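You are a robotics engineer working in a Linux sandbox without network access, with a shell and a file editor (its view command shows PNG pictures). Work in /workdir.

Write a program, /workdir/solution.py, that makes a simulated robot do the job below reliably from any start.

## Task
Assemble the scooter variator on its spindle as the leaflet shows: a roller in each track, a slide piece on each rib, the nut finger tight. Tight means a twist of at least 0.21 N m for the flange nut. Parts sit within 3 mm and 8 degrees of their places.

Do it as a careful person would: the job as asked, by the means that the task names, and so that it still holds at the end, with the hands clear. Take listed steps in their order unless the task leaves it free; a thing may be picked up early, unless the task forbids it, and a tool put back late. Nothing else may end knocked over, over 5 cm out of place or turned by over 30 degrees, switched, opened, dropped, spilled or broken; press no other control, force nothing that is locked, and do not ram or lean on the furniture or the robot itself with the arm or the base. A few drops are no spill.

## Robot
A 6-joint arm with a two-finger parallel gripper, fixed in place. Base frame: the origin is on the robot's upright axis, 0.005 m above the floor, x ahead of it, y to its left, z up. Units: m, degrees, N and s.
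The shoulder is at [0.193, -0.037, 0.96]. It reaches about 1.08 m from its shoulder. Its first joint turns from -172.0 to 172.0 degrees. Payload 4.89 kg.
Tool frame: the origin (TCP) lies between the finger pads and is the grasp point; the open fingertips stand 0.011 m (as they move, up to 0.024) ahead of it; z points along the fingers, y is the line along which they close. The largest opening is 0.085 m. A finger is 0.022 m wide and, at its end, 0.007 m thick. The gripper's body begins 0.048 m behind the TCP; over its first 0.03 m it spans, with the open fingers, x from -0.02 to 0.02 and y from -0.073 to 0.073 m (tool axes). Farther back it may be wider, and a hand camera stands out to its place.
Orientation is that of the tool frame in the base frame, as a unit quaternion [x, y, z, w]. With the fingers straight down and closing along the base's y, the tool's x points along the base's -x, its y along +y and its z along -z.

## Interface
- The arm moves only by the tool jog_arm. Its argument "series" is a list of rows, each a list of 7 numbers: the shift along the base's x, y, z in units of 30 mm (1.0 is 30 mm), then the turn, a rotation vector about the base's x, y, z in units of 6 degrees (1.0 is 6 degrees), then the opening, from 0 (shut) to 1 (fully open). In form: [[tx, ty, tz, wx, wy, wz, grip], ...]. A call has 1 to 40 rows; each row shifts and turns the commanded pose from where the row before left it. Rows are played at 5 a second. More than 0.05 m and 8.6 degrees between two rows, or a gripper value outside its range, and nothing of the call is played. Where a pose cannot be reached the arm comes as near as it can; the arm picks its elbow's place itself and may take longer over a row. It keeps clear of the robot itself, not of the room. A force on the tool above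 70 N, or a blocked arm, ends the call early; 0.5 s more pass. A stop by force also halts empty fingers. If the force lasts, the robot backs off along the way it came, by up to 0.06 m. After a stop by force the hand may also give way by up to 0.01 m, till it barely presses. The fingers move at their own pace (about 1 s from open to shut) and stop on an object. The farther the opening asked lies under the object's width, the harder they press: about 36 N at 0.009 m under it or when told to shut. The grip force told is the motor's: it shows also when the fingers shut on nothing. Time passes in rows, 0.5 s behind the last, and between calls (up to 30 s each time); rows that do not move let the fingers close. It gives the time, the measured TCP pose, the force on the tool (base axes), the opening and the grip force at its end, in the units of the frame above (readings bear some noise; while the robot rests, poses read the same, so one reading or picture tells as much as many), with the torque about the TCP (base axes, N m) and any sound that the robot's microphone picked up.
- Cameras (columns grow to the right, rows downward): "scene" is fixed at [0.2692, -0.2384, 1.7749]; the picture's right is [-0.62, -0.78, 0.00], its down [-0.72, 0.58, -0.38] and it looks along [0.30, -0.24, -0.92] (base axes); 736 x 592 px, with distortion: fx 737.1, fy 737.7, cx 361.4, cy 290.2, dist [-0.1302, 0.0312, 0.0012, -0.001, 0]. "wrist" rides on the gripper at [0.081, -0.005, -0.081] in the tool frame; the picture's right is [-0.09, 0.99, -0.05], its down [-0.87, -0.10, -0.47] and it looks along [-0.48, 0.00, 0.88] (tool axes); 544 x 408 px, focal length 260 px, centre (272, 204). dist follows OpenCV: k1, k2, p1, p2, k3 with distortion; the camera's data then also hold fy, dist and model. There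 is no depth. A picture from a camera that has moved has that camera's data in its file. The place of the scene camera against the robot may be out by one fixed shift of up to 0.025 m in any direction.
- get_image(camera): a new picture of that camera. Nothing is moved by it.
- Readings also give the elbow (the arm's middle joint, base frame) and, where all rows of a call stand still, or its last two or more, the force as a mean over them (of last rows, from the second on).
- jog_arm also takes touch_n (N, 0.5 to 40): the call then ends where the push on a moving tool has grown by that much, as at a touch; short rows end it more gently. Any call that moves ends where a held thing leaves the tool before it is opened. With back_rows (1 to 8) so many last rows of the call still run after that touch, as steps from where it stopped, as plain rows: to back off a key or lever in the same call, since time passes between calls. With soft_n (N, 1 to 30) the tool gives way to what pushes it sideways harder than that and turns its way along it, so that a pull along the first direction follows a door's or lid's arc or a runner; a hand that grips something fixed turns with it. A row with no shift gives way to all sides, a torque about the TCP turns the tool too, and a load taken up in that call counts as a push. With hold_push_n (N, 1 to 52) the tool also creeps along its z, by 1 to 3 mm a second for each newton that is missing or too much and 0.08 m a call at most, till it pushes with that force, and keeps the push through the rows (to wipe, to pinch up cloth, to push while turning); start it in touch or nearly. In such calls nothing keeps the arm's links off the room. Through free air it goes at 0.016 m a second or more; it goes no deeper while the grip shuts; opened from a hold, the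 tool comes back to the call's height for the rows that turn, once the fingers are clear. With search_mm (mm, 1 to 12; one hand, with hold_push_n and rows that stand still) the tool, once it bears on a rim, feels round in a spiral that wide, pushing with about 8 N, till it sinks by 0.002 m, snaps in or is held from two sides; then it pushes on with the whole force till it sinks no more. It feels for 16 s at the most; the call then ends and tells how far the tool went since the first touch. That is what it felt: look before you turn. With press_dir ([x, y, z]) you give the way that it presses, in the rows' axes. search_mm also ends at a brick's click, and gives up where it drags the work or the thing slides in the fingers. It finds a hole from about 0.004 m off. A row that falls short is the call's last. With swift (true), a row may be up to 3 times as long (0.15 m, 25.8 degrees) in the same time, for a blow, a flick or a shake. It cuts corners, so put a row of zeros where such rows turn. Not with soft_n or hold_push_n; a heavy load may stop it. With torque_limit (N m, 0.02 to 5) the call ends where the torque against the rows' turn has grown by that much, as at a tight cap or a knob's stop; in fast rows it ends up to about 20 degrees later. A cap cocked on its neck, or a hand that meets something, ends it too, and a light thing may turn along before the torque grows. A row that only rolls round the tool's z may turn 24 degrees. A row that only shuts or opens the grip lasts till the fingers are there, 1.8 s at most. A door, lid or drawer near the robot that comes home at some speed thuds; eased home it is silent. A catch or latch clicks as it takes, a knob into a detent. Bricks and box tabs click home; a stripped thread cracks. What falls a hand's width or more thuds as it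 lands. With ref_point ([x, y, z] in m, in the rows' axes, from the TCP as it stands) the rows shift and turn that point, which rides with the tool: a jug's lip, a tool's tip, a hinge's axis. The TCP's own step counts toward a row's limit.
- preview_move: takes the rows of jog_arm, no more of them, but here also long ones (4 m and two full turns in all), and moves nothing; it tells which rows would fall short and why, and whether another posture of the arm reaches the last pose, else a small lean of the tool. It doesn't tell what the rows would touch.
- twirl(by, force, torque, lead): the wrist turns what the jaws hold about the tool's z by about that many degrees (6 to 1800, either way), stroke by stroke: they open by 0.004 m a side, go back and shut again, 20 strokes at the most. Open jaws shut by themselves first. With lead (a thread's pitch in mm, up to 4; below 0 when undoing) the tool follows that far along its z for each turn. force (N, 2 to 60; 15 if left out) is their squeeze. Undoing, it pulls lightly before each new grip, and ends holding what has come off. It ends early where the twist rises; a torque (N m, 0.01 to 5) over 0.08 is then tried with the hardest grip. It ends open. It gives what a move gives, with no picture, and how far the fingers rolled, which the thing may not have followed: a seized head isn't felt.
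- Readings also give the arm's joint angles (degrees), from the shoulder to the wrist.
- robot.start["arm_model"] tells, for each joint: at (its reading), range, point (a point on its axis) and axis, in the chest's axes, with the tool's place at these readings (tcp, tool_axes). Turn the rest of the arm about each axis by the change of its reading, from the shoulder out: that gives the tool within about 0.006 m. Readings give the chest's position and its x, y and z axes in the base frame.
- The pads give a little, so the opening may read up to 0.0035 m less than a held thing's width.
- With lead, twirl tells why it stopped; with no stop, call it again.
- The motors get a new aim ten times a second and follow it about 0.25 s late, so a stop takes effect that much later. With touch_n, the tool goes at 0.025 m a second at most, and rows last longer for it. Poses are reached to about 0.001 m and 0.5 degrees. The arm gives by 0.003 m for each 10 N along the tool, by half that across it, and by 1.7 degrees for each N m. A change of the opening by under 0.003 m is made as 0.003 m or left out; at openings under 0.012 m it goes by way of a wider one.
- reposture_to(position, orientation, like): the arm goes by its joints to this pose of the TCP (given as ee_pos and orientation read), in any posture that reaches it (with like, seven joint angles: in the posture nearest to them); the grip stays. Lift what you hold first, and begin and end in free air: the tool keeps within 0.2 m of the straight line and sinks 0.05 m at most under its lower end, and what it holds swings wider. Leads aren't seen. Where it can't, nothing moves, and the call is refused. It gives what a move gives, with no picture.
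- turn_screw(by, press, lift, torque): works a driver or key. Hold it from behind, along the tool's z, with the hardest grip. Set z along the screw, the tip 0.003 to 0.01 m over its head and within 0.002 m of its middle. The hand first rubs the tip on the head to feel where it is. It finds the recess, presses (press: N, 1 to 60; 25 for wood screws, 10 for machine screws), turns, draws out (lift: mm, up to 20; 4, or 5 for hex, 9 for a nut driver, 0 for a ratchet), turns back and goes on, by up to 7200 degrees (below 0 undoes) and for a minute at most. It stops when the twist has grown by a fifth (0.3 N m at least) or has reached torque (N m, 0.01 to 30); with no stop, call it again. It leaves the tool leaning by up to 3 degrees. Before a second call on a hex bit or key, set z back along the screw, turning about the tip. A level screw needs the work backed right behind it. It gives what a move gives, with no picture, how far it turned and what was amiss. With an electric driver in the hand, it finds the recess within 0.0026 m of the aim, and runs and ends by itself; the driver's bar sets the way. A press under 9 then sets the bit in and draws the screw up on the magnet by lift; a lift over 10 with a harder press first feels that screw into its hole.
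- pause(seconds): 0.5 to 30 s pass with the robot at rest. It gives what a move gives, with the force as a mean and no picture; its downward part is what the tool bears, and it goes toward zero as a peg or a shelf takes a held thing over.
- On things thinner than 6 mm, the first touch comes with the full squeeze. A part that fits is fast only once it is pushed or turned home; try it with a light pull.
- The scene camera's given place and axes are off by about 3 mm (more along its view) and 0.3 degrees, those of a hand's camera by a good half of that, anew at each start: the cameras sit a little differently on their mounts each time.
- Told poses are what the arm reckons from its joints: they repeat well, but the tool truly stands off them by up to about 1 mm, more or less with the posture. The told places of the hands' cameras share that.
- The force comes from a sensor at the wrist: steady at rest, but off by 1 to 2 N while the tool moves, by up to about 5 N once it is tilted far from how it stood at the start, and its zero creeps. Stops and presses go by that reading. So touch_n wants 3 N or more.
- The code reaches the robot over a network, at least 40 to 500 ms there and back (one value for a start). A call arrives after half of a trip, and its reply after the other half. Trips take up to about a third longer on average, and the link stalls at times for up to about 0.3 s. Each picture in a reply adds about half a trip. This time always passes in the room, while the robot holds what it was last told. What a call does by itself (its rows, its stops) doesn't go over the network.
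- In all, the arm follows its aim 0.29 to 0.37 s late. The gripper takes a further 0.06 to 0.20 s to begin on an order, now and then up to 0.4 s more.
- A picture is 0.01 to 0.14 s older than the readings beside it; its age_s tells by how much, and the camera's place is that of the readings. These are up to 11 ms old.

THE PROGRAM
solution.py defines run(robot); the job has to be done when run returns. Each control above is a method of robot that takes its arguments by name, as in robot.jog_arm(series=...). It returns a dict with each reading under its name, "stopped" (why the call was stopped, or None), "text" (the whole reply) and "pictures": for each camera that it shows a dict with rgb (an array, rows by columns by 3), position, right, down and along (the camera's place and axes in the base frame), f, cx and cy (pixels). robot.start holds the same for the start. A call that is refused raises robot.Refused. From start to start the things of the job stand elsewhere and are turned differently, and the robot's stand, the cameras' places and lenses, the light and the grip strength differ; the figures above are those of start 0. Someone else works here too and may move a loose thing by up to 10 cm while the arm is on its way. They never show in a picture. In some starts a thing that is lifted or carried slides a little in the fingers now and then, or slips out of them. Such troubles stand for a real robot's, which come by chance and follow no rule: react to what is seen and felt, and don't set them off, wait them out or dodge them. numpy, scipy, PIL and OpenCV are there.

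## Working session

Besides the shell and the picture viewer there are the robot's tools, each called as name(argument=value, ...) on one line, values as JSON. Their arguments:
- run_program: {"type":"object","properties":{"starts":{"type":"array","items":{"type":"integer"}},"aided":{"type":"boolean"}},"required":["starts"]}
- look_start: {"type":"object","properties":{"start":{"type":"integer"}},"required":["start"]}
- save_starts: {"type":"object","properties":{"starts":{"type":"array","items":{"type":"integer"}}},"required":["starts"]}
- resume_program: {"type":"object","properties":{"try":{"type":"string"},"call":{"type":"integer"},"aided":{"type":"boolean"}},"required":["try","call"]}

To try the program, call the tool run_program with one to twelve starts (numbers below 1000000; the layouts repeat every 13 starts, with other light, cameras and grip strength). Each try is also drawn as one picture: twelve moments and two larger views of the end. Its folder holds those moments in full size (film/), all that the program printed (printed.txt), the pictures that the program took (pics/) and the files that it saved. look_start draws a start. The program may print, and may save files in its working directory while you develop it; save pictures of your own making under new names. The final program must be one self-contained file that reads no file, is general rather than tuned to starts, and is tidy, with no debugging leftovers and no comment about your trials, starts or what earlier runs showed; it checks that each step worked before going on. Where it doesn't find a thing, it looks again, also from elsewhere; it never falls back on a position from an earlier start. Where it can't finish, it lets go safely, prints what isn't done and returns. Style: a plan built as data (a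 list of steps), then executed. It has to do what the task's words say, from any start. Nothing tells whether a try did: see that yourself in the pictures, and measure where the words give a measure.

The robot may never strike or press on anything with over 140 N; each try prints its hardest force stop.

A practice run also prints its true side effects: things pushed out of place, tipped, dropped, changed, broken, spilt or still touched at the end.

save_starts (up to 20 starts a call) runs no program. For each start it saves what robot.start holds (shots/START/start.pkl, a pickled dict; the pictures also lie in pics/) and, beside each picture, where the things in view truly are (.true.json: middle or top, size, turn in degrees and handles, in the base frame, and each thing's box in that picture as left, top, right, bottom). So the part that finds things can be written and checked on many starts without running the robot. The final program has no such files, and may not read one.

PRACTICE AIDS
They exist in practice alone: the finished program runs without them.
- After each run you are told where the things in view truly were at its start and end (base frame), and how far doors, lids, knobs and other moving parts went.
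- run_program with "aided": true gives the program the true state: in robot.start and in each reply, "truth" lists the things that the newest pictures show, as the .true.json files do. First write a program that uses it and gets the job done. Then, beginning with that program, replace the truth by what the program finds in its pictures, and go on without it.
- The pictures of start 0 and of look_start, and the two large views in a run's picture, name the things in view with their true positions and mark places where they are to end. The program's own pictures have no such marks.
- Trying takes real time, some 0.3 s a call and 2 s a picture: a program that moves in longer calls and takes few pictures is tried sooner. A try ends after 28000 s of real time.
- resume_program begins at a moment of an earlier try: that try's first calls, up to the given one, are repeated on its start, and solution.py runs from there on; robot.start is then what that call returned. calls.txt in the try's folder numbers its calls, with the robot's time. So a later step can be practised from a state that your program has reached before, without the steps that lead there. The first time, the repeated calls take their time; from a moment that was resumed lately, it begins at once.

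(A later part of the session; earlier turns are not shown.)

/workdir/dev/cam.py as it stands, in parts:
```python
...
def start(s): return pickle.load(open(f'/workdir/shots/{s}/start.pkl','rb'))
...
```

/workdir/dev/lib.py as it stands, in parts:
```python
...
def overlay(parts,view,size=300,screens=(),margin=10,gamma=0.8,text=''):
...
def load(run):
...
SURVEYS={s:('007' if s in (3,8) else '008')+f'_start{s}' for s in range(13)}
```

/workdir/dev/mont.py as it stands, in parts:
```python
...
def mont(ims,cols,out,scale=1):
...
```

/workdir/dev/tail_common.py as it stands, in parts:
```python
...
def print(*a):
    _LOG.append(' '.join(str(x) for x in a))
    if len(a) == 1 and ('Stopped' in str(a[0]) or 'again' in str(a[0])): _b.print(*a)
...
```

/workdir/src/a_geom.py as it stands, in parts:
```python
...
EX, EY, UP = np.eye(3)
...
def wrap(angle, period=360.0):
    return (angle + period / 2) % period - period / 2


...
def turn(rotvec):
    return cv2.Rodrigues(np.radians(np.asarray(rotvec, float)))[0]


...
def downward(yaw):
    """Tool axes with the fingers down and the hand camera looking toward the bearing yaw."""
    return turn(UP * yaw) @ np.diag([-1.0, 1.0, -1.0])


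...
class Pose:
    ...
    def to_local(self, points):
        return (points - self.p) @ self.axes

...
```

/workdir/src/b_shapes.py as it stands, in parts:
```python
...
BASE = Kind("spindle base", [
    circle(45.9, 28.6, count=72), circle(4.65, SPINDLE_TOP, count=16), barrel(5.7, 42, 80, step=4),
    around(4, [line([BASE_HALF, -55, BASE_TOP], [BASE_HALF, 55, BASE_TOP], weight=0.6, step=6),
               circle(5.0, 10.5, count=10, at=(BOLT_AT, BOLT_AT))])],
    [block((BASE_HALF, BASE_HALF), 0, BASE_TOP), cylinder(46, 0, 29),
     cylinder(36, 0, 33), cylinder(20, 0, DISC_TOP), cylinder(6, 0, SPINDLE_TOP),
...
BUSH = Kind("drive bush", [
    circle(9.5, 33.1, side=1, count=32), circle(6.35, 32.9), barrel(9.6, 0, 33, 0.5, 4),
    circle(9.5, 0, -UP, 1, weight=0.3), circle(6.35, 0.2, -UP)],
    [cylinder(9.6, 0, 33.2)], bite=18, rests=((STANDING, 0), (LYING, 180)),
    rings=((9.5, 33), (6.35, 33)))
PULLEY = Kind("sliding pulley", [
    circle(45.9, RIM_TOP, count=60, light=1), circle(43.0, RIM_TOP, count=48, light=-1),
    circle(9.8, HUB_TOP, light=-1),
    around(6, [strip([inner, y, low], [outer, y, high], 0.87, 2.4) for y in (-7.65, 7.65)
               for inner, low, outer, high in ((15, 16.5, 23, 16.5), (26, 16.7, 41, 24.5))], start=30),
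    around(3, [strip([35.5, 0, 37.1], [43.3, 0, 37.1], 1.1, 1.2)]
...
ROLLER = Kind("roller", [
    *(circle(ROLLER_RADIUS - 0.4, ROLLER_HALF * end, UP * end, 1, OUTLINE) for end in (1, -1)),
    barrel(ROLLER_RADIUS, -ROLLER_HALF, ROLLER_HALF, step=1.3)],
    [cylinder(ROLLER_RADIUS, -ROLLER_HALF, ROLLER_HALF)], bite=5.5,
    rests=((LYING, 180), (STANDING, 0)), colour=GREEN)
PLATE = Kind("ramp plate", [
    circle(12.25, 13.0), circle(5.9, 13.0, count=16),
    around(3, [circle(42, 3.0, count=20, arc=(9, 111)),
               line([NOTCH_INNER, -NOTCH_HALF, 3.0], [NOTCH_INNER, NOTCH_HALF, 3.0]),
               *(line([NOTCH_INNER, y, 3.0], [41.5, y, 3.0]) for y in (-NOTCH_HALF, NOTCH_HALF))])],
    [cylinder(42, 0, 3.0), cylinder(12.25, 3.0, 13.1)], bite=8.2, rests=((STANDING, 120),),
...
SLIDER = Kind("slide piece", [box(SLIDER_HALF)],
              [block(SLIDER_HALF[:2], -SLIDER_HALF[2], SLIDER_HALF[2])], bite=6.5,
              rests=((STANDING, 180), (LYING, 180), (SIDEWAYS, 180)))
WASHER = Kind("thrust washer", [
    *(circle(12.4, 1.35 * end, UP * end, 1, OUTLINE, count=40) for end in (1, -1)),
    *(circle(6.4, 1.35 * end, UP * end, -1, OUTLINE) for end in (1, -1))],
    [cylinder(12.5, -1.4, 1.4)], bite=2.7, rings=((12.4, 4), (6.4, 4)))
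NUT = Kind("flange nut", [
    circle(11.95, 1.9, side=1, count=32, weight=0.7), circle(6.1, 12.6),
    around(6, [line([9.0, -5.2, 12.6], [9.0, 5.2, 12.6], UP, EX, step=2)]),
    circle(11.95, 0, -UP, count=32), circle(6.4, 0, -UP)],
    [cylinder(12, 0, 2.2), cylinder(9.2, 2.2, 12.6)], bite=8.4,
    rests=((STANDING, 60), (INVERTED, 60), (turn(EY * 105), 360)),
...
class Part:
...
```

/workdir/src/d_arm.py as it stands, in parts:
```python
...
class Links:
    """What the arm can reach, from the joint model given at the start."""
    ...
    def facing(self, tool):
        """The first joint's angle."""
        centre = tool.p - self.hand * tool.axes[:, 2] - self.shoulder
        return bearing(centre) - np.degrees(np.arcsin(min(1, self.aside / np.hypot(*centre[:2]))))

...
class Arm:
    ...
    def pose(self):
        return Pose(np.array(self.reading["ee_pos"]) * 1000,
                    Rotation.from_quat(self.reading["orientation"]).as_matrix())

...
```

```bash
cd /workdir && cat src/h_job.py dev/tail_common.py
```

```text
# ------------------------------------------------------------------ the job

BENCH_HEIGHT = 745.0          # usual height of a workbench; only where the search begins
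SURVEY = ((260, -150), (260, 0), (75, 0), (75, -150), (-110, -150), (-110, 0))
NUT_TORQUE, NUT_PITCH = 0.32, 1.25
# Places to try a slide piece at, outward and sideways from its seat on the rib and in the notch.
ASTRIDE = ((-1.3, 0), (-1.6, 0.35), (-1.6, -0.35), (-2.8, 0), (-2, 0.7), (-2, -0.7), (-4, 0), (-2, 1.1), (-2, -1.1))
INTO_NOTCH = ((0, 0), (0.6, 0), (0.3, 0.5), (0.3, -0.5), (1.4, 0), (0.8, 1), (0.8, -1), (2.4, 0))


class Job:
    def __init__(self, robot, parts_list):
        self.robot, self.parts_list = robot, parts_list
        self.arm = Arm(robot)
        self.bench = self.hand = self.spindle = None

    # -- finding the work

    def find_work(self):
        """Finds the spindle, calibrates the hand camera on it and takes stock of the parts."""
        arm = self.arm
        base, views = self.find_spindle()
        over = base.pose.to_world(UP * 145)
        facing = arm.links.facing(Pose(over, arm.aim.axes))
        for roll in (-135, -45, 45, 135):
            arm.move(arm.links.nearest(Pose(over, downward(facing + roll))))
            views.append(arm.look())
        base = fit(base, views, shift=(5, 5, 5), growth=0.03, mount=arm.mount,
                   spans=(6, 5, 4, 3, 3, 2, 2, 1.5, 1.5, 1))
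        error = self.touch_spindle(base, facing)
        arm.mount.p = arm.mount.p - UP * error
        base.pose = base.pose.shifted(UP * error)
        self.spindle = fit(base, views[-4:], twist=(0.3, 0.3, 1), spans=(1.5, 1, 1)).pose
        print("base", base.pose.p, "scale %.4f q %.2f dz %.2f" % (base.scale, base.quality, error), "spindle top", self.spindle.to_world(UP * 96) - base.pose.to_world(UP * 96), "tilt %.2f" % self.spindle.tilt)  #DBG
        self.bench = Bench(base, views)
        self.hand = Handler(arm, self.bench)
        self.bench.take_stock(views, self.missing())
        _after_survey(self)  #DBG

    def find_spindle(self):
        """The spindle base, roughly from the scene camera and then from the hand's, with those views."""
        arm, home = self.arm, self.arm.aim
        for lift in (0, 60, 120):
            arm.move(arm.links.nearest(Pose([*arm.aim.p[:2], home.p[2]], arm.aim.axes)), home.shifted(UP * lift))
            scene = View(self.robot.get_image(camera="scene")["pictures"]["scene"])
            rough = find_base(scene, BENCH_HEIGHT)
            print("rough q %.2f" % rough.quality)  #DBG
            if rough.quality < 0.3:
                continue
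            u, v, height = rough.pose.to_local(home.p)
            arm.move(arm.links.nearest(Pose(rough.pose.to_world([max(u, 75), v, max(height, 260)]), home.axes)))
            views = self.overview(rough.pose)
            sight = rough.pose.p - scene.camera.p
            base = best_fit([rough.at(rough.pose.shifted(sight / sight[2] * dz)) for dz in range(-40, 41, 4)],
                            views, 45, step=1.5, shift=(5, 5, 5), growth=0.03)
            if base.quality > 0.25:
                return base, views
        raise Failed("the spindle was not found")

    def touch_spindle(self, base, yaw):
        """How much higher the spindle's end is to the touch than it looks."""
        arm = self.arm
        top = Pose(base.pose.to_world(UP * (SPINDLE_TOP * base.scale + tip_reach(0))), downward(yaw))
        arm.move(top.shifted(UP * 25), opening=0)
        arm.move(top.shifted(UP * 8), rest=1)
        error = arm.lower(top.p[2] - 10, force=3, pace=1) - 10
        touched = arm.reading["stopped"]
        arm.rise(30)
        if not touched:
            raise Failed("the spindle is not where it was seen")
        return error

    def overview(self, frame):
        views = []
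        for u, v in SURVEY:
            self.arm.move(self.arm.links.nearest(Pose(frame.to_world([u, v, 215]), downward(frame.yaw + 90))),
                          opening=FULL_OPENING)
            views.append(self.arm.look())
        return views

    def missing(self):
        return {kind: count - len(self.bench.mounted(kind)) for kind, count in self.parts_list.items()}

    def look_again(self):
        arm, frame = self.arm, self.bench.frame
        self.hand.travel(arm.links.nearest(Pose(frame.to_world([*SURVEY[0], 215]), downward(frame.yaw + 90))))
        self.bench.take_stock(self.overview(frame), self.missing())

    # -- fetching

    def fetch(self, kind, seats):
        """Gets a part of this kind into the hand, held so that it can go into one of the seats."""
        hand, part = self.hand, None
        for _ in range(8):
            part = part or self.choose(kind, seats)
            if part is None or not hand.inspect(part):
                part = None
                self.look_again()
                continue
            burden = self.lying_on(part)
            if burden:
                if hand.inspect(burden):
                    self.move_aside(burden, hand.choose_grip(burden))
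                else:
                    self.look_again()
                part = None
                continue
            grip = hand.choose_grip(part, seats)
            if grip and grip.final:
                return hand.pick(part, grip)
            part = self.move_aside(part, grip)
        raise Failed(f"no {kind.name} could be found and taken")

    def choose(self, kind, seats):
        """The loose part of this kind that is easiest to take."""
        def ease(part):
            grip = self.hand.choose_grip(part, seats)
            return grip is not None, grip is not None and grip.final, part.quality

        return max((part for part in self.bench.loose if part.kind is kind), key=ease, default=None)

    def lying_on(self, part):
        return next((other for other in self.bench.loose if part.kind.large and not other.kind.large
                     and apart(other.centre(), part.centre()) < part.kind.radius * part.scale + 5), None)

    def move_aside(self, part, grip):
        if grip is None:
            raise Failed(f"the {part.kind.name} lies where the fingers cannot take it")
        self.hand.pick(part, grip)
        return self.hand.set_down(grip.up @ grip.tool.axes)

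    # -- seats

    def on_spindle(self, height, yaws=range(0, 360, 15)):
        return [Pose(self.spindle.to_world(UP * height * self.bench.scale), turn(UP * yaw)) for yaw in yaws]

    def height_of(self, kind):
        """How high the top of a fitted part is on the spindle, at nominal size."""
        part, = self.bench.mounted(kind)
        return self.spindle.to_local(part.pose.p)[2] / part.scale + kind.high

    def bush_seats(self):
        return either_way(self.on_spindle(DISC_TOP), BUSH, self.bench.scale)

    def pulley_seats(self):
        return self.on_spindle(self.height_of(BUSH) - BUSH.high, self.rib_bearing() + np.array([0, 120, 240]))

    def rib_bearing(self):
        """One rib points to the front, as in the leaflet's view from above."""
        return self.bench.frame.yaw - 90

    def roller_seats(self):
        pulley, = self.bench.mounted(PULLEY)
        seats = [pulley.pose @ Pose((heading(yaw) * ROLLER_AT + UP * (TRACK_FLOOR + ROLLER_RADIUS)) * pulley.scale,
                                    turn(UP * (yaw + flip)) @ LYING)
                 for yaw in range(30, 360, 60) for flip in (0, 180)]
        return self.vacant(seats, ROLLER)

    def plate_seats(self):
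        pulley, = self.bench.mounted(PULLEY)
        return self.on_spindle(self.height_of(BUSH), pulley.pose.yaw + np.array([0, 120, 240]))

    def slider_seats(self):
        pulley, = self.bench.mounted(PULLEY)
        seats = [pulley.pose @ Pose((heading(yaw) * SLIDER_AT + UP * (RIB_TOP - SLOT_TOP)) * pulley.scale, turn(UP * yaw))
                 for yaw in (0, 120, 240)]
        return self.vacant(seats, SLIDER)

    def washer_seats(self):
        return either_way(self.on_spindle(self.height_of(PLATE) - WASHER.low), WASHER, self.bench.scale)

    def nut_seats(self):
        return self.on_spindle(self.height_of(WASHER))

    def vacant(self, seats, kind):
        return [seat for seat in seats if all(apart(seat.p, part.pose.p) > 12 for part in self.bench.mounted(kind))]

    # -- fitting

    def follow_stack(self, views, screens=()):
        """Measures anew where the pulley and the plate are: they turn freely and have play."""
        bench = self.bench
        for part in bench.mounted(PLATE) + bench.mounted(PULLEY):
            turns = range(-12, 13, 2)
            if part.kind is PULLEY and bench.mounted(SLIDER):
                turns = [wrap(bench.mounted(PLATE)[0].pose.yaw - part.pose.yaw, 120)]
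            above = [bench.base] + bench.fitted[bench.fitted.index(part) + 1:]
            seen = best_fit([part.turned(turn(UP * by)) for by in turns], views, 1.2,
                            [*screens, *(solid for other in above for solid in other.solids())],
                            keep=2, shift=(1, 1, 0.01), twist=(0.01, 0.01, 3))
            print("    ", part.kind.name[-6:], self.spindle.to_local(seen.pose.p)[:2], "%.1f" % wrap(seen.pose.yaw - self.rib_bearing(), 120), "q %.2f" % seen.quality)  #DBG
            if seen.quality > GLIMPSED:
                part.pose = seen.pose

    def true_up(self, play):
        """Turns and centres the pulley by its hub, if it has wandered."""
        arm, (pulley,) = self.arm, self.bench.mounted(PULLEY)
        offset = self.spindle.to_local(pulley.pose.p) * [1, 1, 0] @ self.spindle.axes.T
        twist = wrap(pulley.pose.yaw - self.rib_bearing(), 120)
        if abs(twist) < 3.5 and np.linalg.norm(offset) < play:
            return
        print("true up", offset, "%.1f" % twist)  #DBG
        width, facing = 2 * HUB_RADIUS * pulley.scale, arm.links.facing(Pose(pulley.pose.p, downward(0)))
        yaw = facing + wrap(bearing(offset) + 90 - facing, 180)
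        hub = pulley.pose.to_world(UP * (HUB_TOP * pulley.scale - 4 + tip_reach(width))) - offset
        self.hand.travel(Pose(hub + UP * HOVER, downward(yaw)), width + 9)
        arm.settle(Pose(hub + UP * 7, downward(yaw)), (0.6, 0.2))
        if arm.lower(hub[2]) < 1.5:
            arm.squeeze()
            arm.move(Pose(arm.aim.p, downward(yaw - twist)), pace=1)
        self.hand.release(width + 9)
        self.follow_stack([arm.look()])

    def hover(self, seats, tool_for, height):
        """Brings the held part that far over a seat, and sees how both stand there; returns the seat."""
        hand = self.hand
        seat = next(iter(hand.aims(hand.held, seats())), None)
        if seat is None:
            raise Retry("no seat can be reached with this grip")
        hand.travel(tool_for(seat).shifted(UP * (height + 12)))
        view = hand.check_hold()
        self.follow_stack([view], hand.held.at(view.tool @ hand.held.pose).solids())
        seat = nearest_seat(seats(), seat)
        if angle_between(tool_for(seat).axes[:, 2], -UP) > 12:
            raise Retry("the part has turned in the fingers")
        return seat

    def tool_at(self, seat):
        """The tool's pose when the held part is in the seat."""
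        return seat @ self.hand.held.pose.inverse()

    def over_spindle(self, seats):
        """Holds the part just over the spindle's end; returns its seat."""
        top = self.spindle.to_world(UP * SPINDLE_TOP * self.bench.scale)
        way = top[2] - self.hand.held.at(seats()[0]).foot()
        seat = self.hover(seats, self.tool_at, way)
        self.arm.settle(self.tool_at(seat).shifted([*(top - seat.p)[:2], way + 3]), 0.3)
        print("  over", self.arm.pose.p - self.tool_at(seat).p, "roll %.0f" % self.arm.links.roll(self.arm.pose), "lean", lean_and_yaw(self.tool_at(seat).axes)[0])  #DBG
        return seat

    def bear_down(self, seat, force=4.0):
        """Lowers the held part until it bears; returns how far it still is from the seat."""
        left = self.arm.lower(self.tool_at(seat).p[2] - 4, force) - 4
        self.hand.check_load()
        print("  bears, left %.2f" % left, (self.arm.pose.p - self.tool_at(seat).p) @ seat.axes, (self.arm.reading["stopped"] or "")[:30])  #DBG
        return left

    def slide_on(self, seats):
        """Threads the held part onto the spindle, feeling round wherever it catches on a rim."""
        seat = self.over_spindle(seats)
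        for _ in range(4):
            if self.bear_down(seat) < (10 if self.hand.held.kind in (BUSH, PULLEY) else 3.5):
                return self.let_go(seat)
            self.arm.move(rest=3, hold_push_n=8, search_mm=3)
            print("  search", self.arm.pose.p - self.tool_at(seat).p, self.arm.reading["stopped"])  #DBG
            self.hand.check_hold()
        self.arm.rise(self.way_clear() + 25)
        raise Retry("the part did not go down the spindle")

    def lay_in_track(self, seats):
        """Lets the roller go between the walls at a track's upper end, from where it rolls home.

        The ribs leave the fingers no room to go deeper.
        """
        arm, (pulley,) = self.arm, self.bench.mounted(PULLEY)

        def tool_for(seat):
            held = squared(self.hand.held)
            ramp = pulley.pose.p + (heading(bearing(seat.p - pulley.pose.p)) * RAMP_AT + UP * RIB_TOP) * pulley.scale
            axes = seat.axes @ held.pose.axes.T
            return Pose(ramp - axes @ [held.pose.p[0], 0, tip_reach(arm.opening) - BARE_TIP + 1.2], axes)

        seat = self.hover(seats, tool_for, 6)
        tool = tool_for(seat)
        arm.move(tool.shifted(UP * 9), pace=6)
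        left = arm.lower(tool.p[2], force=3, pace=2)
        self.hand.check_load()
        stop = arm.reading["stopped"]  #DBG
        if arm.reading["stopped"]:
            tool = tool.shifted(UP * (left + 0.5))
        arm.settle(tool, (0.7, 0.25))
        print("  roller left %.2f" % left, (arm.pose.p - tool.p) @ tool.axes, (stop or "")[:30], "roll %.0f" % arm.links.roll(tool), _SETTLE[-1])  #DBG
        return self.let_go(seat, 3.4)

    def set_on_rib(self, seats):
        """Sets the slide piece astride its rib, and leads it from there into the plate's notch."""
        scale = self.bench.scale
        entry = (SLIDER_HALF[2] + SLOT_TOP) * scale
        seat = self.hover(seats, self.tool_at, entry)
        plate, = self.bench.mounted(PLATE)
        notch = seat.to_local(plate.pose.p + heading(seat.yaw + wrap(plate.pose.yaw - seat.yaw, 120)) * SLIDER_AT * scale)
        print("  notch off", notch[:2])  #DBG
        left = self.try_places(seat, ASTRIDE, entry + 1.5, entry - 2)
        self.try_places(seat, notch[:2] + INTO_NOTCH, left, 3)
        return self.let_go(seat)

    def try_places(self, seat, places, left, depth):
        """Lowers the held part at one place after another, until less than depth is left to go."""
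        for x, y in places:
            if left < depth:
                break
            self.arm.rise(1)
            self.arm.settle(self.tool_at(seat).shifted(seat.axes @ [x, y, left + 1]), (0.3, 0.15))
            left = self.bear_down(seat, 3)
            if left > depth:
                self.hand.check_hold()
                left = self.arm.pose.p[2] - self.tool_at(seat).p[2]
        if left > depth:
            self.arm.rise(self.way_clear())
            raise Retry("the part did not go into its seat")
        return left

    def screw_on(self, seats):
        """Runs the nut down the thread and tightens it."""
        arm = self.arm
        seat = self.over_spindle(seats)
        self.bear_down(seat)
        for _ in range(6):
            stopped = arm.call("twirl", by=1800, force=15, torque=NUT_TORQUE, lead=NUT_PITCH)
            print("  twirl", arm.pose.p - self.tool_at(seat).p, stopped, arm.reading["fingers rolled"], arm.reading["wrist_torque"], arm.reading.get("sound"))  #DBG
            arm.asked_opening = arm.opening
            if stopped:
                break
        return self.let_go(seat)

    def way_clear(self):
        """How far the hand has to rise for the fingertips to clear the spindle."""
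        return max(25, self.spindle.to_world(UP * (SPINDLE_TOP * self.bench.scale + 42))[2] - self.arm.aim.p[2])

    def let_go(self, seat, gap=7):
        self.hand.release(self.arm.opening + gap, self.way_clear())
        return seat

    def confirm(self, kind, seat):
        """Looks whether such a part sits in the seat, from up to three sides, and if so counts it as fitted."""
        bench, links = self.bench, self.arm.links
        part, screens = Part(kind, seat, bench.scale), [s for p in [bench.base] + bench.fitted for s in p.solids()]
        guesses = [part.turned(turn(UP * by)) for by in (range(0, 60, 10) if kind is NUT else (0,))]
        facing, outward = links.facing(self.arm.aim), bearing(seat.p - self.spindle.p)
        sides = sorted(facing + np.array([0, 60, -60, 120, -120]),
                       key=lambda yaw: abs(yaw - facing - links.roll(self.arm.aim)))
        if kind is ROLLER:
            sides = [yaw for yaw in sides if abs(wrap(yaw - outward)) < 135]
        for yaw in sides[:3]:
            views = self.hand.look_closely(part, yaw, (30, 0))
            seen = best_fit(guesses, views, 3, screens, **LOOSE)
            self.follow_stack(views, seen.solids())
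            off, lean = seen.centre() - part.centre(), angle_between(seen.upmost(), UP)
            seated = seen.quality > FOUND and np.hypot(*off[:2]) < 4 and abs(off[2]) < 2.2 and lean < 8
            print("  confirm", "OK" if seated else "BAD", kind.name[-6:], [v.index for v in views], "q %.2f" % seen.quality, off, "lean %.1f" % lean, "r %.1f z %.1f" % (apart(self.spindle.p, seen.pose.p) / bench.scale, self.spindle.to_local(seen.pose.p)[2] / bench.scale), "t", self.arm.reading["clock"])  #DBG
            _mark("confirm", seen, views)  #DBG
            if seated:
                bench.fitted.append(fit(seen.levelled(), views, screens, spans=(1.5, 1, 1)))
                return True
        return False

    def found_in_seat(self, kind, seats):
        """Whether a part that was taken for loose turns out to sit in one of the seats."""
        for part in [part for part in self.bench.loose if part.kind is kind]:
            seat = nearest_seat(seats, part.pose)
            if np.linalg.norm(part.at(seat).centre() - part.centre()) < 5 and self.confirm(kind, seat):
                self.bench.loose.remove(part)
                return True
        return False

    def fit_part(self, step):
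        """Does one step of the plan, trying again until its part is seen in its seat."""
        def seats():
            return step.seats(self)

        for _ in range(7):
            if step.kind in (ROLLER, PLATE):
                self.true_up(0.6 if step.kind is PLATE else 3)
            try:
                self.fetch(step.kind, seats())
                if self.confirm(step.kind, step.method(self, seats)):
                    return
                raise Retry("the part does not sit in its seat")
            except Retry as reason:
                print(f"{step.name}: {reason}; trying again")
            if self.hand.held:
                with suppress(Retry):
                    self.hand.set_down()
                    continue
            self.look_again()
            if self.found_in_seat(step.kind, seats()):
                return
        raise Failed(f"the {step.kind.name} did not go into its seat")

    def withdraw(self):
        """Puts down whatever is still held, and takes the hand away from the work."""
        hand, frame = self.hand, self.bench.frame
        if hand.held:
            hand.set_down()
        hand.travel(hand.links.nearest(Pose(frame.to_world([75, -150, 215]), self.arm.aim.axes)), FULL_OPENING)


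def nearest_seat(seats, pose):
    return min(seats, key=lambda seat: np.linalg.norm(seat.p - pose.p) + np.linalg.norm(seat.axes - pose.axes))


def either_way(seats, kind, scale):
    """The seats, and the same with the part turned end for end."""
    return seats + [seat @ Pose(UP * (kind.low + kind.high) * scale, INVERTED) for seat in seats]


@dataclass
class Step:
    name: str
    kind: Kind
    seats: callable
    method: callable


PLAN = [
    Step("drive bush onto the spindle", BUSH, Job.bush_seats, Job.slide_on),
    Step("sliding pulley over the bush", PULLEY, Job.pulley_seats, Job.slide_on),
    *(Step(f"roller {n} into a track", ROLLER, Job.roller_seats, Job.lay_in_track) for n in range(1, 7)),
    Step("ramp plate over the ribs", PLATE, Job.plate_seats, Job.slide_on),
    *(Step(f"slide piece {n} onto a rib", SLIDER, Job.slider_seats, Job.set_on_rib) for n in range(1, 4)),
    Step("thrust washer onto the spindle", WASHER, Job.washer_seats, Job.slide_on),
    Step("flange nut on and finger tight", NUT, Job.nut_seats, Job.screw_on),
]


def run(robot):
    job, done = Job(robot, Counter(step.kind for step in PLAN)), 0
    _JOB.append(job)  #DBG
    try:
        job.find_work()
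        for step in PLAN:
            job.fit_part(step)
            done += 1
        job.withdraw()
    except (Failed, robot.Refused) as reason:
        print(f"Stopped: {reason}")
        print("Not done: " + "; ".join(step.name for step in PLAN[done:]))

# ---------------------------------------------------------------- DEV ONLY
import pickle as _pickle, time as _time, traceback as _tb
np.set_printoptions(suppress=True, linewidth=170, precision=2)
VIEWS = []
_look = Arm.look
def _logged_look(self):
    v = _look(self); v.index = len(VIEWS)
    VIEWS.append(dict(rgb=cv2.imencode('.png', v.rgb)[1], f=float(v.focal[0]), told=(v.told.p, v.told.axes), tool=(v.tool.p, v.tool.axes), opening=self.opening,
                      mount=(self.mount.p, self.mount.axes), clock=self.reading['clock'], truth=self.reading.get('truth')))
    return v
Arm.look = _logged_look
def _dump(**extra):
    _pickle.dump(dict(views=VIEWS, **extra), open('views.pkl', 'wb'))
_JOB = []; MARKS = []; _SETTLE = []
def _mark(tag, part, views):
    MARKS.append((tag, part.kind.name, part.pose.p, part.pose.axes, part.scale, part.quality, [v.index for v in views]))
def _after_survey(job): pass
_run = run
import builtins as _b
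_LOG = []
def print(*a):
    _LOG.append(' '.join(str(x) for x in a))
    if len(a) == 1 and ('Stopped' in str(a[0]) or 'again' in str(a[0])): _b.print(*a)
def run(robot):
    t = _time.time()
    try:
        _run(robot)
    except Exception:
        _LOG.append(_tb.format_exc()); raise
    finally:
        job = _JOB[0]; b = job.bench.base if job.bench else None
        _dump(truth=robot.start.get('truth'), marks=MARKS, mount=(job.arm.mount.p, job.arm.mount.axes), **(dict(base=(b.pose.p, b.pose.axes, b.scale)) if b else {}))
        _LOG.append('real %.0f s, cpu %.0f s' % (_time.time() - t, _time.process_time()))
        open('log.txt', 'w').write('\n'.join(_LOG) + '\n')
_ASIDE = [0] * 99
_call = Arm.call
_KEYS = set()
def _logged_call(self, control, aim=None, **a):
    r = _call(self, control, aim, **a)
    if not _KEYS: _KEYS.update(self.reading); _KEYS.update(['mean force', 'fingers rolled', 'strokes', 'truth', 'pictures'])
    for k in set(self.reading) - _KEYS: print('   NOTE', k, str(self.reading[k])[:120], self.reading['clock'])
    if r and 'as much as was asked' not in r and control != 'twirl': print('   STOP', r[:110], self.reading['clock'])
    return r
Arm.call = _logged_call
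```

```bash
cd /workdir && ls runs/013_start4 runs/013_start4/film && cat runs/013_start4/log.txt | grep -v NOTE | tail -30 && tail -15 runs/013_start4/calls.txt | cut -c1-250 && cat dev/lib.py && python - <<'E'
import pickle
s=pickle.load(open('shots/4/start.pkl','rb'))
import pprint
pprint.pprint(s['arm_model'])
print({k:v for k,v in s.items() if k not in('pictures','arm_model','text')})
E
```

```text
runs/013_start4:
calls.txt
film
film.png
log.txt
pics
printed.txt
solution.py
views.pkl

runs/013_start4/film:
00_0s.png
01_14s.png
02_37s.png
03_74s.png
04_93s.png
05_112s.png
06_143s.png
07_170s.png
08_201s.png
09_244s.png
10_291s.png
11_337s.png
  confirm OK roller [39, 40] q 0.71 [-1.02  0.65  0.74] lean 0.4 r 20.9 z 57.2 t 238.7
inspect roller [41, 42] q 0.91 moved [ 0.52 -0.23 -0.19] foot 10.2 lean 0.2 tilt 90
pick roller final True lean [-0. -0.  0.] roll 61 open 21.0 tips 20.2
  left 0.6 width 12.8 view 43 q 0.75 before [ 0.22  0.37 25.63] after [ 0.12 -0.   25.63] dyaw -0.7
  in hand 44 [-0.71 -0.02  1.03] [-0.   -0.25  0.35] q 0.64 0.70 px 0.2 open 12.8 
     pulley [-0.05  0.57] -0.3 q 0.78
  roller left 0.26 [ 0.54 -0.28 -0.06]  roll -45 8
     pulley [ 0.12 -0.3 ] 1.6 q 0.58
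  confirm OK roller [45, 46] q 0.69 [-0.87 -1.05  1.6 ] lean 1.8 r 21.8 z 58.1 t 282.5
inspect roller [47, 48] q 0.89 moved [-0.48  0.21  0.75] foot 6.5 lean 0.3 tilt 90
pick roller final True lean [0. 0. 0.] roll -151 open 21.0 tips 16.6
  left 0.3 width 12.8 view 49 q 0.70 before [-0.35 -0.52 26.52] after [-0.02  0.   26.52] dyaw -1.8
  in hand 50 [ 0.14  0.   -0.06] [-0.    0.05  0.41] q 0.78 0.80 px 0.2 open 12.8 
     pulley [-0.08 -0.03] 1.5 q 0.81
  roller left -0.55 [0.07 0.   0.15]  roll 76 2
     pulley [-0.24  0.58] -0.4 q 0.74
  confirm OK roller [51, 52] q 0.66 [ 2.07 -1.11  1.83] lean 3.4 r 21.2 z 58.3 t 323.1
inspect roller [53, 54] q 0.78 moved [-0.38  0.41 -0.68] foot -0.4 lean 10.9 tilt 11
pick roller final False lean [54. 15.  0.] roll -52 open 23.6 tips 1.5
   STOP stopped in row 9: the arm was blocked; the commanded pose is now the measured one 334.8
travel stopped stopped in row 9: the arm was blocked; the commanded pose is now the measured one about the tool's z of: [130.0, -210.0]
the forearm leant on something, up to 54 N
chest position: [0.0, 0.0001, 0.96]
chest axes: [[1.0, -0.0001, 0.0001], [0.0001, 1.0, -0.0001], [-0.0001, 0.0001, 1.0]]
stops so far: 1
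stopped in row 9: the arm was blocked; the commanded pose is now the measured one
   STOP stopped in row 3: the arm was blocked; the commanded pose is now the measured one 337.4
Stopped: the arm was stopped on its way: stopped in row 9: the arm was blocked; the commanded pose is now the measured one
Not done: roller 6 into a track; ramp plate over the ribs; slide piece 1 onto a rib; slide piece 2 onto a rib; slide piece 3 onto a rib; thrust washer onto the spindle; flange nut on and finger tight
real 269 s, cpu 39 s
191 314.4 s jog_arm
192 315.6 s jog_arm
193 317.1 s jog_arm
194 318.6 s jog_arm
195 321.2 s jog_arm
196 321.4 s get_image
197 323.1 s jog_arm
198 323.2 s get_image
199 329.8 s jog_arm
200 329.9 s get_image
201 331.7 s jog_arm
202 331.9 s get_image
203 334.8 s jog_arm
204 336.1 s jog_arm
205 337.4 s jog_arm
import glob,sys,os,pickle,json,time
sys.path.insert(0,'/workdir')
exec(compile(''.join(open(f).read() for f in sorted(glob.glob('/workdir/src/*.py'))),'solution','exec'))
from dev.mont import mont
from dev.cam import start,truth
np.set_printoptions(suppress=True,linewidth=160,precision=2)
def overlay(parts,view,size=300,screens=(),margin=10,gamma=0.8,text=''):
    if not isinstance(parts,list): parts=[parts]
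    u=view.project(parts[0].hull()); c=(u.min(0)+u.max(0))/2; h=max(np.ptp(u,axis=0))/2+margin; z=size/2/h
    im=cv2.warpAffine(np.ascontiguousarray(view.rgb[...,::-1]),np.array([[z,0,(h-c[0])*z],[0,z,(h-c[1])*z]]),(size,size),flags=cv2.INTER_CUBIC)
    im=(255*(im/255)**gamma).astype(np.uint8)
    for p in parts:
        for q in (visible_edges(p,view,screens)[1]-c+h)*z: cv2.circle(im,(int(round(q[0])),int(round(q[1]))),1 if size>=250 else 0,(0,0,255),-1)
    cv2.putText(im,text,(3,14),0,0.45,(0,255,255),1)
    return im
def load(run):
    d=pickle.load(open(f'/workdir/runs/{run}/views.pkl','rb'))
    mount=Pose(*(d.get('mount') or d['views'][-1]['mount'])); vs=[]
    for x in d['views']:
        rgb=cv2.imdecode(x['rgb'],1); p,a=x['told']
        v=View(dict(rgb=rgb,f=x['f'],cx=272,cy=204,position=p/1000,right=a[:,0],down=a[:,1],along=a[:,2]),Pose(*x['tool']),mount,x['opening'])
        v.truth=x['truth']; v.clock=x['clock']; v.opening=x['opening']; v.index=len(vs); vs.append(v)
    d['views']=vs; d['mount']=mount
    if 'base' in d: d['base']=Part(BASE,Pose(*d['base'][:2]),d['base'][2])
    return d
SURVEYS={s:('007' if s in (3,8) else '008')+f'_start{s}' for s in range(13)}
{'at': [7.94, -13.28, 0.0, 109.49, 96.27, 90.04, 7.92],
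 'axis': [[0.0, 0.0, 1.0],
          [-0.1382, 0.9904, 0.0],
          [0.0, 0.0, 0.0],
          [-0.1382, 0.9904, 0.0],
          [0.1382, -0.9904, 0.0],
          [-0.9904, -0.1382, -0.0011],
          [0.0012, -0.0006, -1.0]],
 'point': [[0.06, 0.0, 0.0],
           [0.0409, 0.1367, 0.0],
           [0.0409, 0.1367, 0.0],
           [-0.0376, -0.0066, 0.4136],
           [0.3483, 0.0473, 0.3712],
           [0.3308, 0.1731, 0.3712],
           [0.4299, 0.1868, 0.2713]],
 'range': [[-170.0, 170.0],
           [-95.0, 112.0],
           [0.0, 0.0],
           [2.0, 164.0],
           [-66.0, 273.0],
           [-170.0, 170.0],
           [-175.0, 175.0]],
 'slides': [False, False, False, False, False, False, False],
 'tcp': [0.4301, 0.1867, 0.1293],
 'tool_axes': [[-1.0, -0.0004, -0.0012],
               [-0.0004, 1.0, -0.0006],
               [0.0012, -0.0006, -1.0]]}
{'stopped': None, 'clock': 0.0, 'ee_pos': [0.4299, 0.1867, 1.0893], 'orientation': [0.0, 1.0, 0.0, 0.001], 'ft_force': [0.0, 0.0, 0.0], 'wrist_torque': [0.0, 0.0, 0.0], 'opening': 0.0852, 'grasp_force': 0.1, 'joint angles': [7.9, -13.3, 0.0, 109.5, 96.3, 90.0, 7.9], 'elbow': [-0.0381, -0.0072, 1.374], 'chest position': [0.0001, 0.0, 0.96], 'chest axes': [[1.0, 0.0, 0.0], [0.0, 1.0, 0.0], [0.0, 0.0, 1.0]]}
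```

View /workdir/runs/013_start4/film.png

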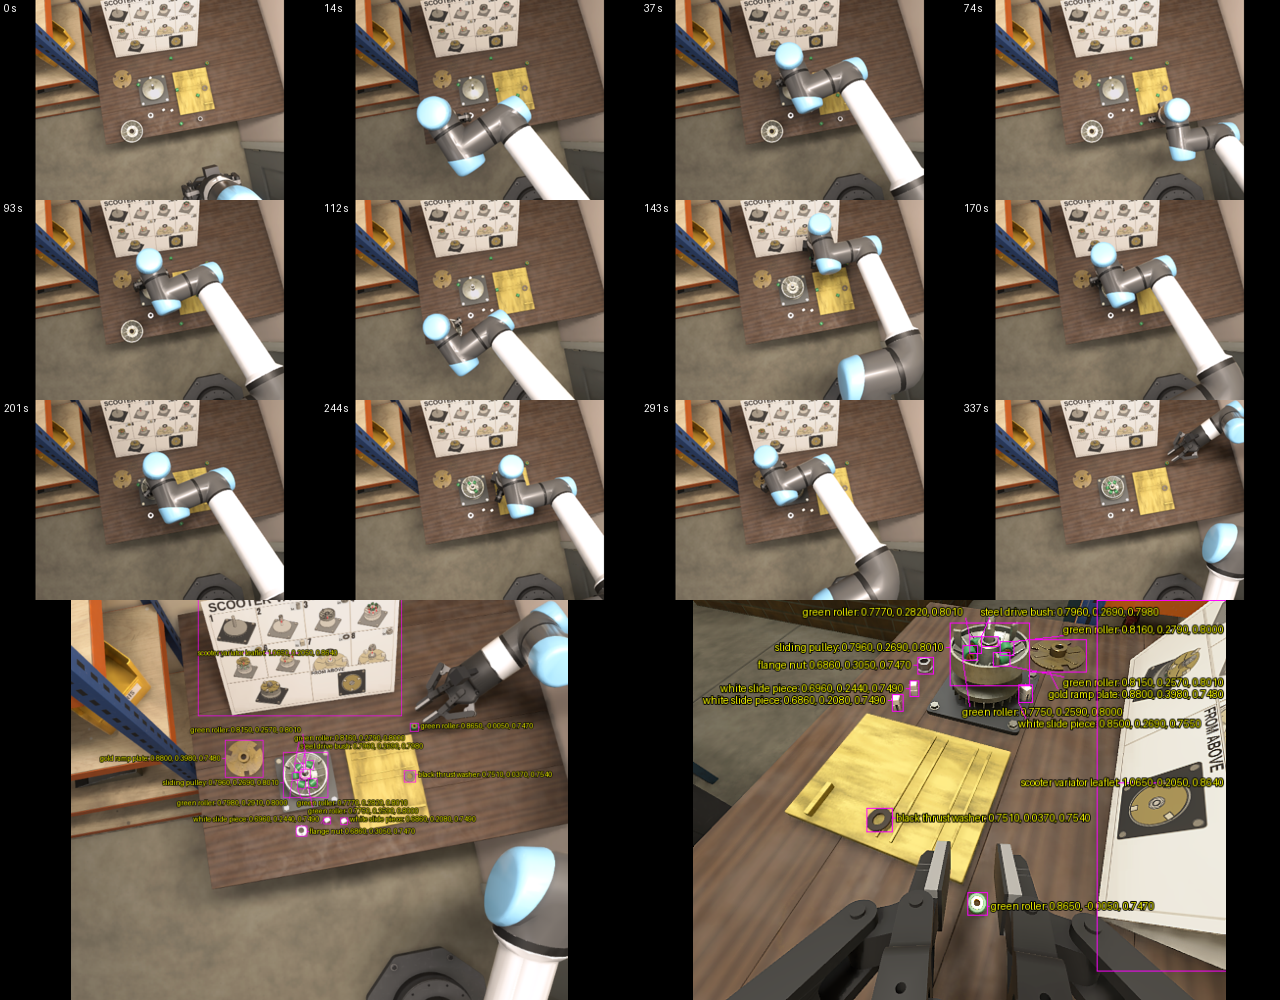

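View /workdir/runs/013_start4/film/11_337s.png

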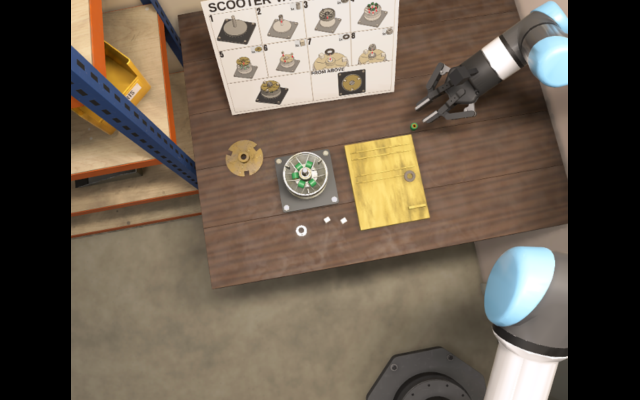

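```bash
cd /workdir && cat dev/marks.py dev/ed.py dev/t_grips.py && python - <<'E'
exec(open('/workdir/dev/lib.py').read())
for s in range(13):
    d=load(SURVEYS[s]); st=start(s); L=Links(st); fr=Pose(d['base'].pose.p,turn(UP*d['base'].pose.yaw))
    print(s,'shoulder in bench',fr.to_local(L.shoulder),'facing',round(wrap(L.facing(Pose(fr.p,downward(0)))-fr.yaw)), 'home',fr.to_local(np.array(st['ee_pos'])*1000))
d=load('013_start4')
print([(i,m[0],m[1][-6:]) for i,m in enumerate(d['marks'])][-6:])
E
M=14 python dev/marks.py 013_start4 -1 -2 -6
```

```text
from lib import *
KINDS={k.name:k for k in (BUSH,PULLEY,ROLLER,PLATE,SLIDER,WASHER,NUT,BASE)}
def marks(d): return [(m[0],Part(KINDS[m[1]],Pose(m[2],m[3]),m[4],m[5]),m[6]) for m in d['marks']]
if __name__=='__main__':
    d=load(sys.argv[1]); want=[]
    for a in sys.argv[2:]:
        a=a.split('-'); want+=range(int(a[0]),int(a[-1])+1)
    ims=[]
    for i in want:
        ms=[m for m in marks(d) if i in m[2]]
        if ms:
            tag,p,_=ms[0]; ims.append(overlay(p,d['views'][i],320,margin=8 if p.kind.large else int(os.environ.get("M",30)),text=f'{i} {tag} {p.quality:.2f}'))
        else: ims.append(cv2.putText(cv2.resize(d['views'][i].rgb[...,::-1],(320,240)),str(i),(3,14),0,0.45,(0,255,255),1))
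    mont(ims,min(5,len(ims)),'v/a.png')
def sub(f,a,b,n=None):
    f='/workdir/src/'+f+'.py'
    s=open(f).read(); assert a in s,(f,a)
    if n is None: assert s.count(a)==1,(f,a,s.count(a))
    open(f,'w').write(s.replace(a,b))
def between(f,a,b,new):
    f='/workdir/src/'+f+'.py'
    s=open(f).read(); i=s.index(a); j=s.index(b,i+1) if b else len(s)
    open(f,'w').write(s[:i]+new+s[j:])
from lib import *
W=Counter(s.kind for s in PLAN)
class R: pass
for s in map(int,sys.argv[1:]):
    d=load(SURVEYS[s]); t=time.time()
    b=Bench(d['base'],d['views']); b.take_stock(d['views'],W); t1=time.time()
    r=R(); r.start=start(s); arm=Arm(r); h=Handler(arm,b)
    out=[]
    for p in b.loose:
        g=h.choose_grip(p)
        if not g or not g.final: out.append((p.kind.name,b.frame.to_local(p.centre()).round().tolist(),round(p.pose.tilt),g and round(np.linalg.norm(lean_and_yaw(g.tool.axes)[0])),g and g.tool.to_local(p.centre()).round(1).tolist()))
    print(s,round(t1-t,1),round(time.time()-t1,1),b.frame.to_local(b.walls[-1].pose.p)+[200,-400,0],out)
0 shoulder in bench [ 246.56 -730.65  225.12] facing 99 home [ 517.44 -347.66  364.22]
1 shoulder in bench [ 293.74 -645.46  212.57] facing 104 home [ 317.25 -144.32  365.87]
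2 shoulder in bench [ 227.53 -715.76  224.17] facing 97 home [ -79.78 -435.09  300.27]
3 shoulder in bench [ 252.18 -689.95  217.19] facing 100 home [   7.25 -370.41  281.79]
4 shoulder in bench [ 303.81 -721.94  222.15] facing 103 home [  99.34 -361.66  351.45]
5 shoulder in bench [ 272.16 -807.22  225.65] facing 100 home [ 164.45 -318.51  345.25]
6 shoulder in bench [ 316.6  -761.98  213.59] facing 103 home [ -60.95 -490.95  379.79]
7 shoulder in bench [ 318.35 -708.11  228.65] facing 104 home [ -82.08 -331.77  316.75]
8 shoulder in bench [-560.31 -328.03  223.89] facing 18 home [-149.92 -206.19  302.59]
9 shoulder in bench [-394.45 -560.76  211.53] facing 44 home [-351.68  -81.24  292.23]
10 shoulder in bench [ -83.82 -750.74  217.51] facing 73 home [-293.74 -350.49  335.71]
11 shoulder in bench [ 242.63 -769.38  215.63] facing 98 home [ -50.91 -458.05  335.63]
12 shoulder in bench [ 329.97 -742.71  211.41] facing 104 home [-173.15 -413.74  311.11]
[(23, 'confirm', 'roller'), (24, 'inspect', 'roller'), (25, 'pick', 'roller'), (26, 'hold', 'roller'), (27, 'confirm', 'roller'), (28, 'inspect', 'roller')]Traceback (most recent call last):
  File "/workdir/dev/marks.py", line 7, in <module>
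    a=a.split('-'); want+=range(int(a[0]),int(a[-1])+1)
                                ~~~^^^^^^
ValueError: invalid literal for int() with base 10: ''
```

View /workdir/v/a.png

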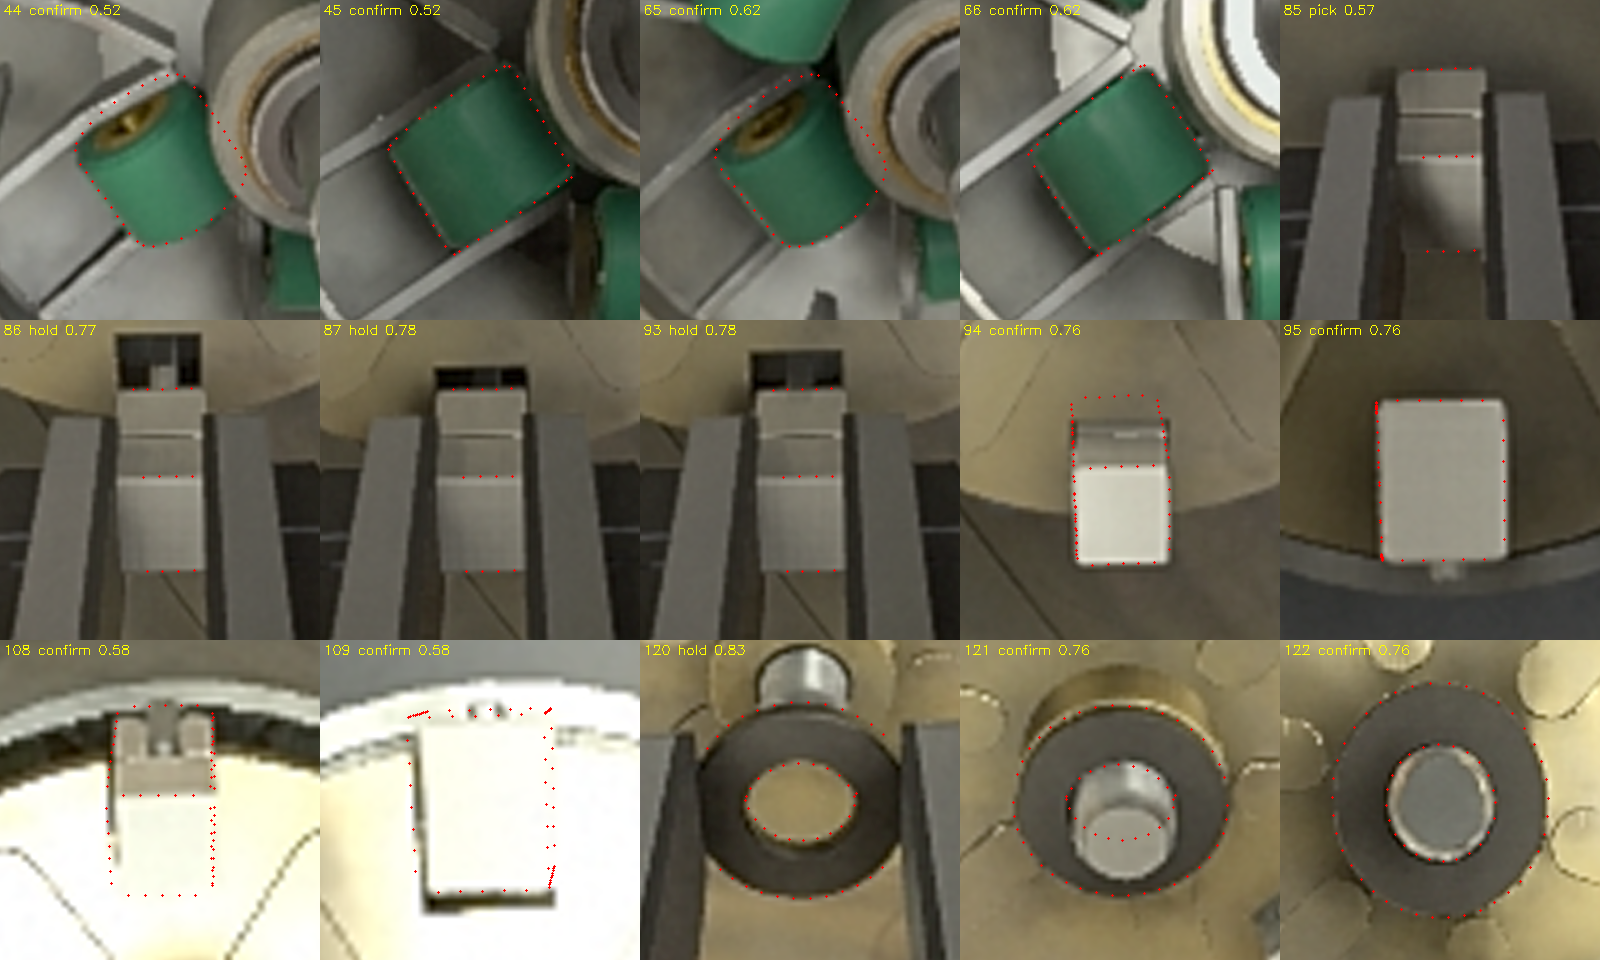

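```bash
cd /workdir && grep confirm runs/013_start8/log.txt | head -12; cat > dev/marks.py <<'E'
from lib import *
KINDS={k.name:k for k in (BUSH,PULLEY,ROLLER,PLATE,SLIDER,WASHER,NUT,BASE)}
def marks(d): return [(m[0],Part(KINDS[m[1]],Pose(m[2],m[3]),m[4],m[5]),m[6]) for m in d['marks']]
if __name__=='__main__':
    ims=[]; Z=int(os.environ.get('Z',260))
    for a in sys.argv[1:]:
        if 'start' in a: d=load(a); continue
        a=a.split('-')
        for i in range(int(a[0]),int(a[-1])+1):
            ms=[m for m in marks(d) if i in m[2]]
            if ms:
                tag,p,_=ms[0]; ims.append(overlay(p,d['views'][i],Z,margin=8 if p.kind.large else int(os.environ.get("M",30)),text=f'{i} {tag} {p.quality:.2f}'))
            else: ims.append(cv2.putText(cv2.resize(d['views'][i].rgb[...,::-1],(Z,Z*3//4)),str(i),(3,14),0,0.45,(0,255,255),1))
    mont(ims,min(5,len(ims)),'v/a.png')
E
M=14 python dev/marks.py 013_start4 53 54 51 52 45 46 009_start1 32 33 58 59 013_start8 $(grep confirm runs/013_start8/log.txt | grep roller | head -5 | sed 's/.*roller \[\([0-9, ]*\)\].*/\1/' | tr ',' ' ')
```

```text
  confirm OK e bush [14, 15] q 0.62 [ 0.1   0.09 -0.46] lean 1.2 r 0.4 z 37.5 t 106.2
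  confirm OK pulley [20, 21] q 0.72 [0.36 0.05 0.81] lean 0.4 r 0.3 z 38.3 t 147.9
  confirm BAD roller [28, 29] q 0.34 [-1.19 -0.39 -0.03] lean 0.7 r 21.4 z 56.4 t 185.7
  confirm BAD roller [30, 31] q 0.36 [-1.49 -0.06 -1.13] lean 1.3 r 21.5 z 55.3 t 191.0
  confirm BAD roller [32, 33] q 0.44 [-0.45 -0.62  0.99] lean 2.3 r 21.6 z 57.5 t 197.8
  confirm BAD roller [40, 41] q 0.44 [ 0.32 -1.1   0.93] lean 1.0 r 21.8 z 57.4 t 227.3
  confirm BAD roller [42, 43] q 0.39 [ 0.67 -2.16  0.48] lean 1.7 r 21.2 z 56.9 t 232.7
  confirm BAD roller [44, 45] q 0.38 [-0.97 -0.53 -0.97] lean 0.6 r 21.5 z 55.5 t 237.9
  confirm BAD roller [50, 51] q 0.36 [ 0.01 -1.07 -0.06] lean 0.5 r 21.6 z 56.4 t 298.4
  confirm BAD roller [52, 53] q 0.35 [-1.   -1.21 -0.79] lean 1.2 r 20.9 z 55.7 t 303.6
  confirm BAD roller [54, 55] q 0.35 [ 0.06 -0.95  0.57] lean 0.4 r 21.7 z 57.0 t 310.4
```

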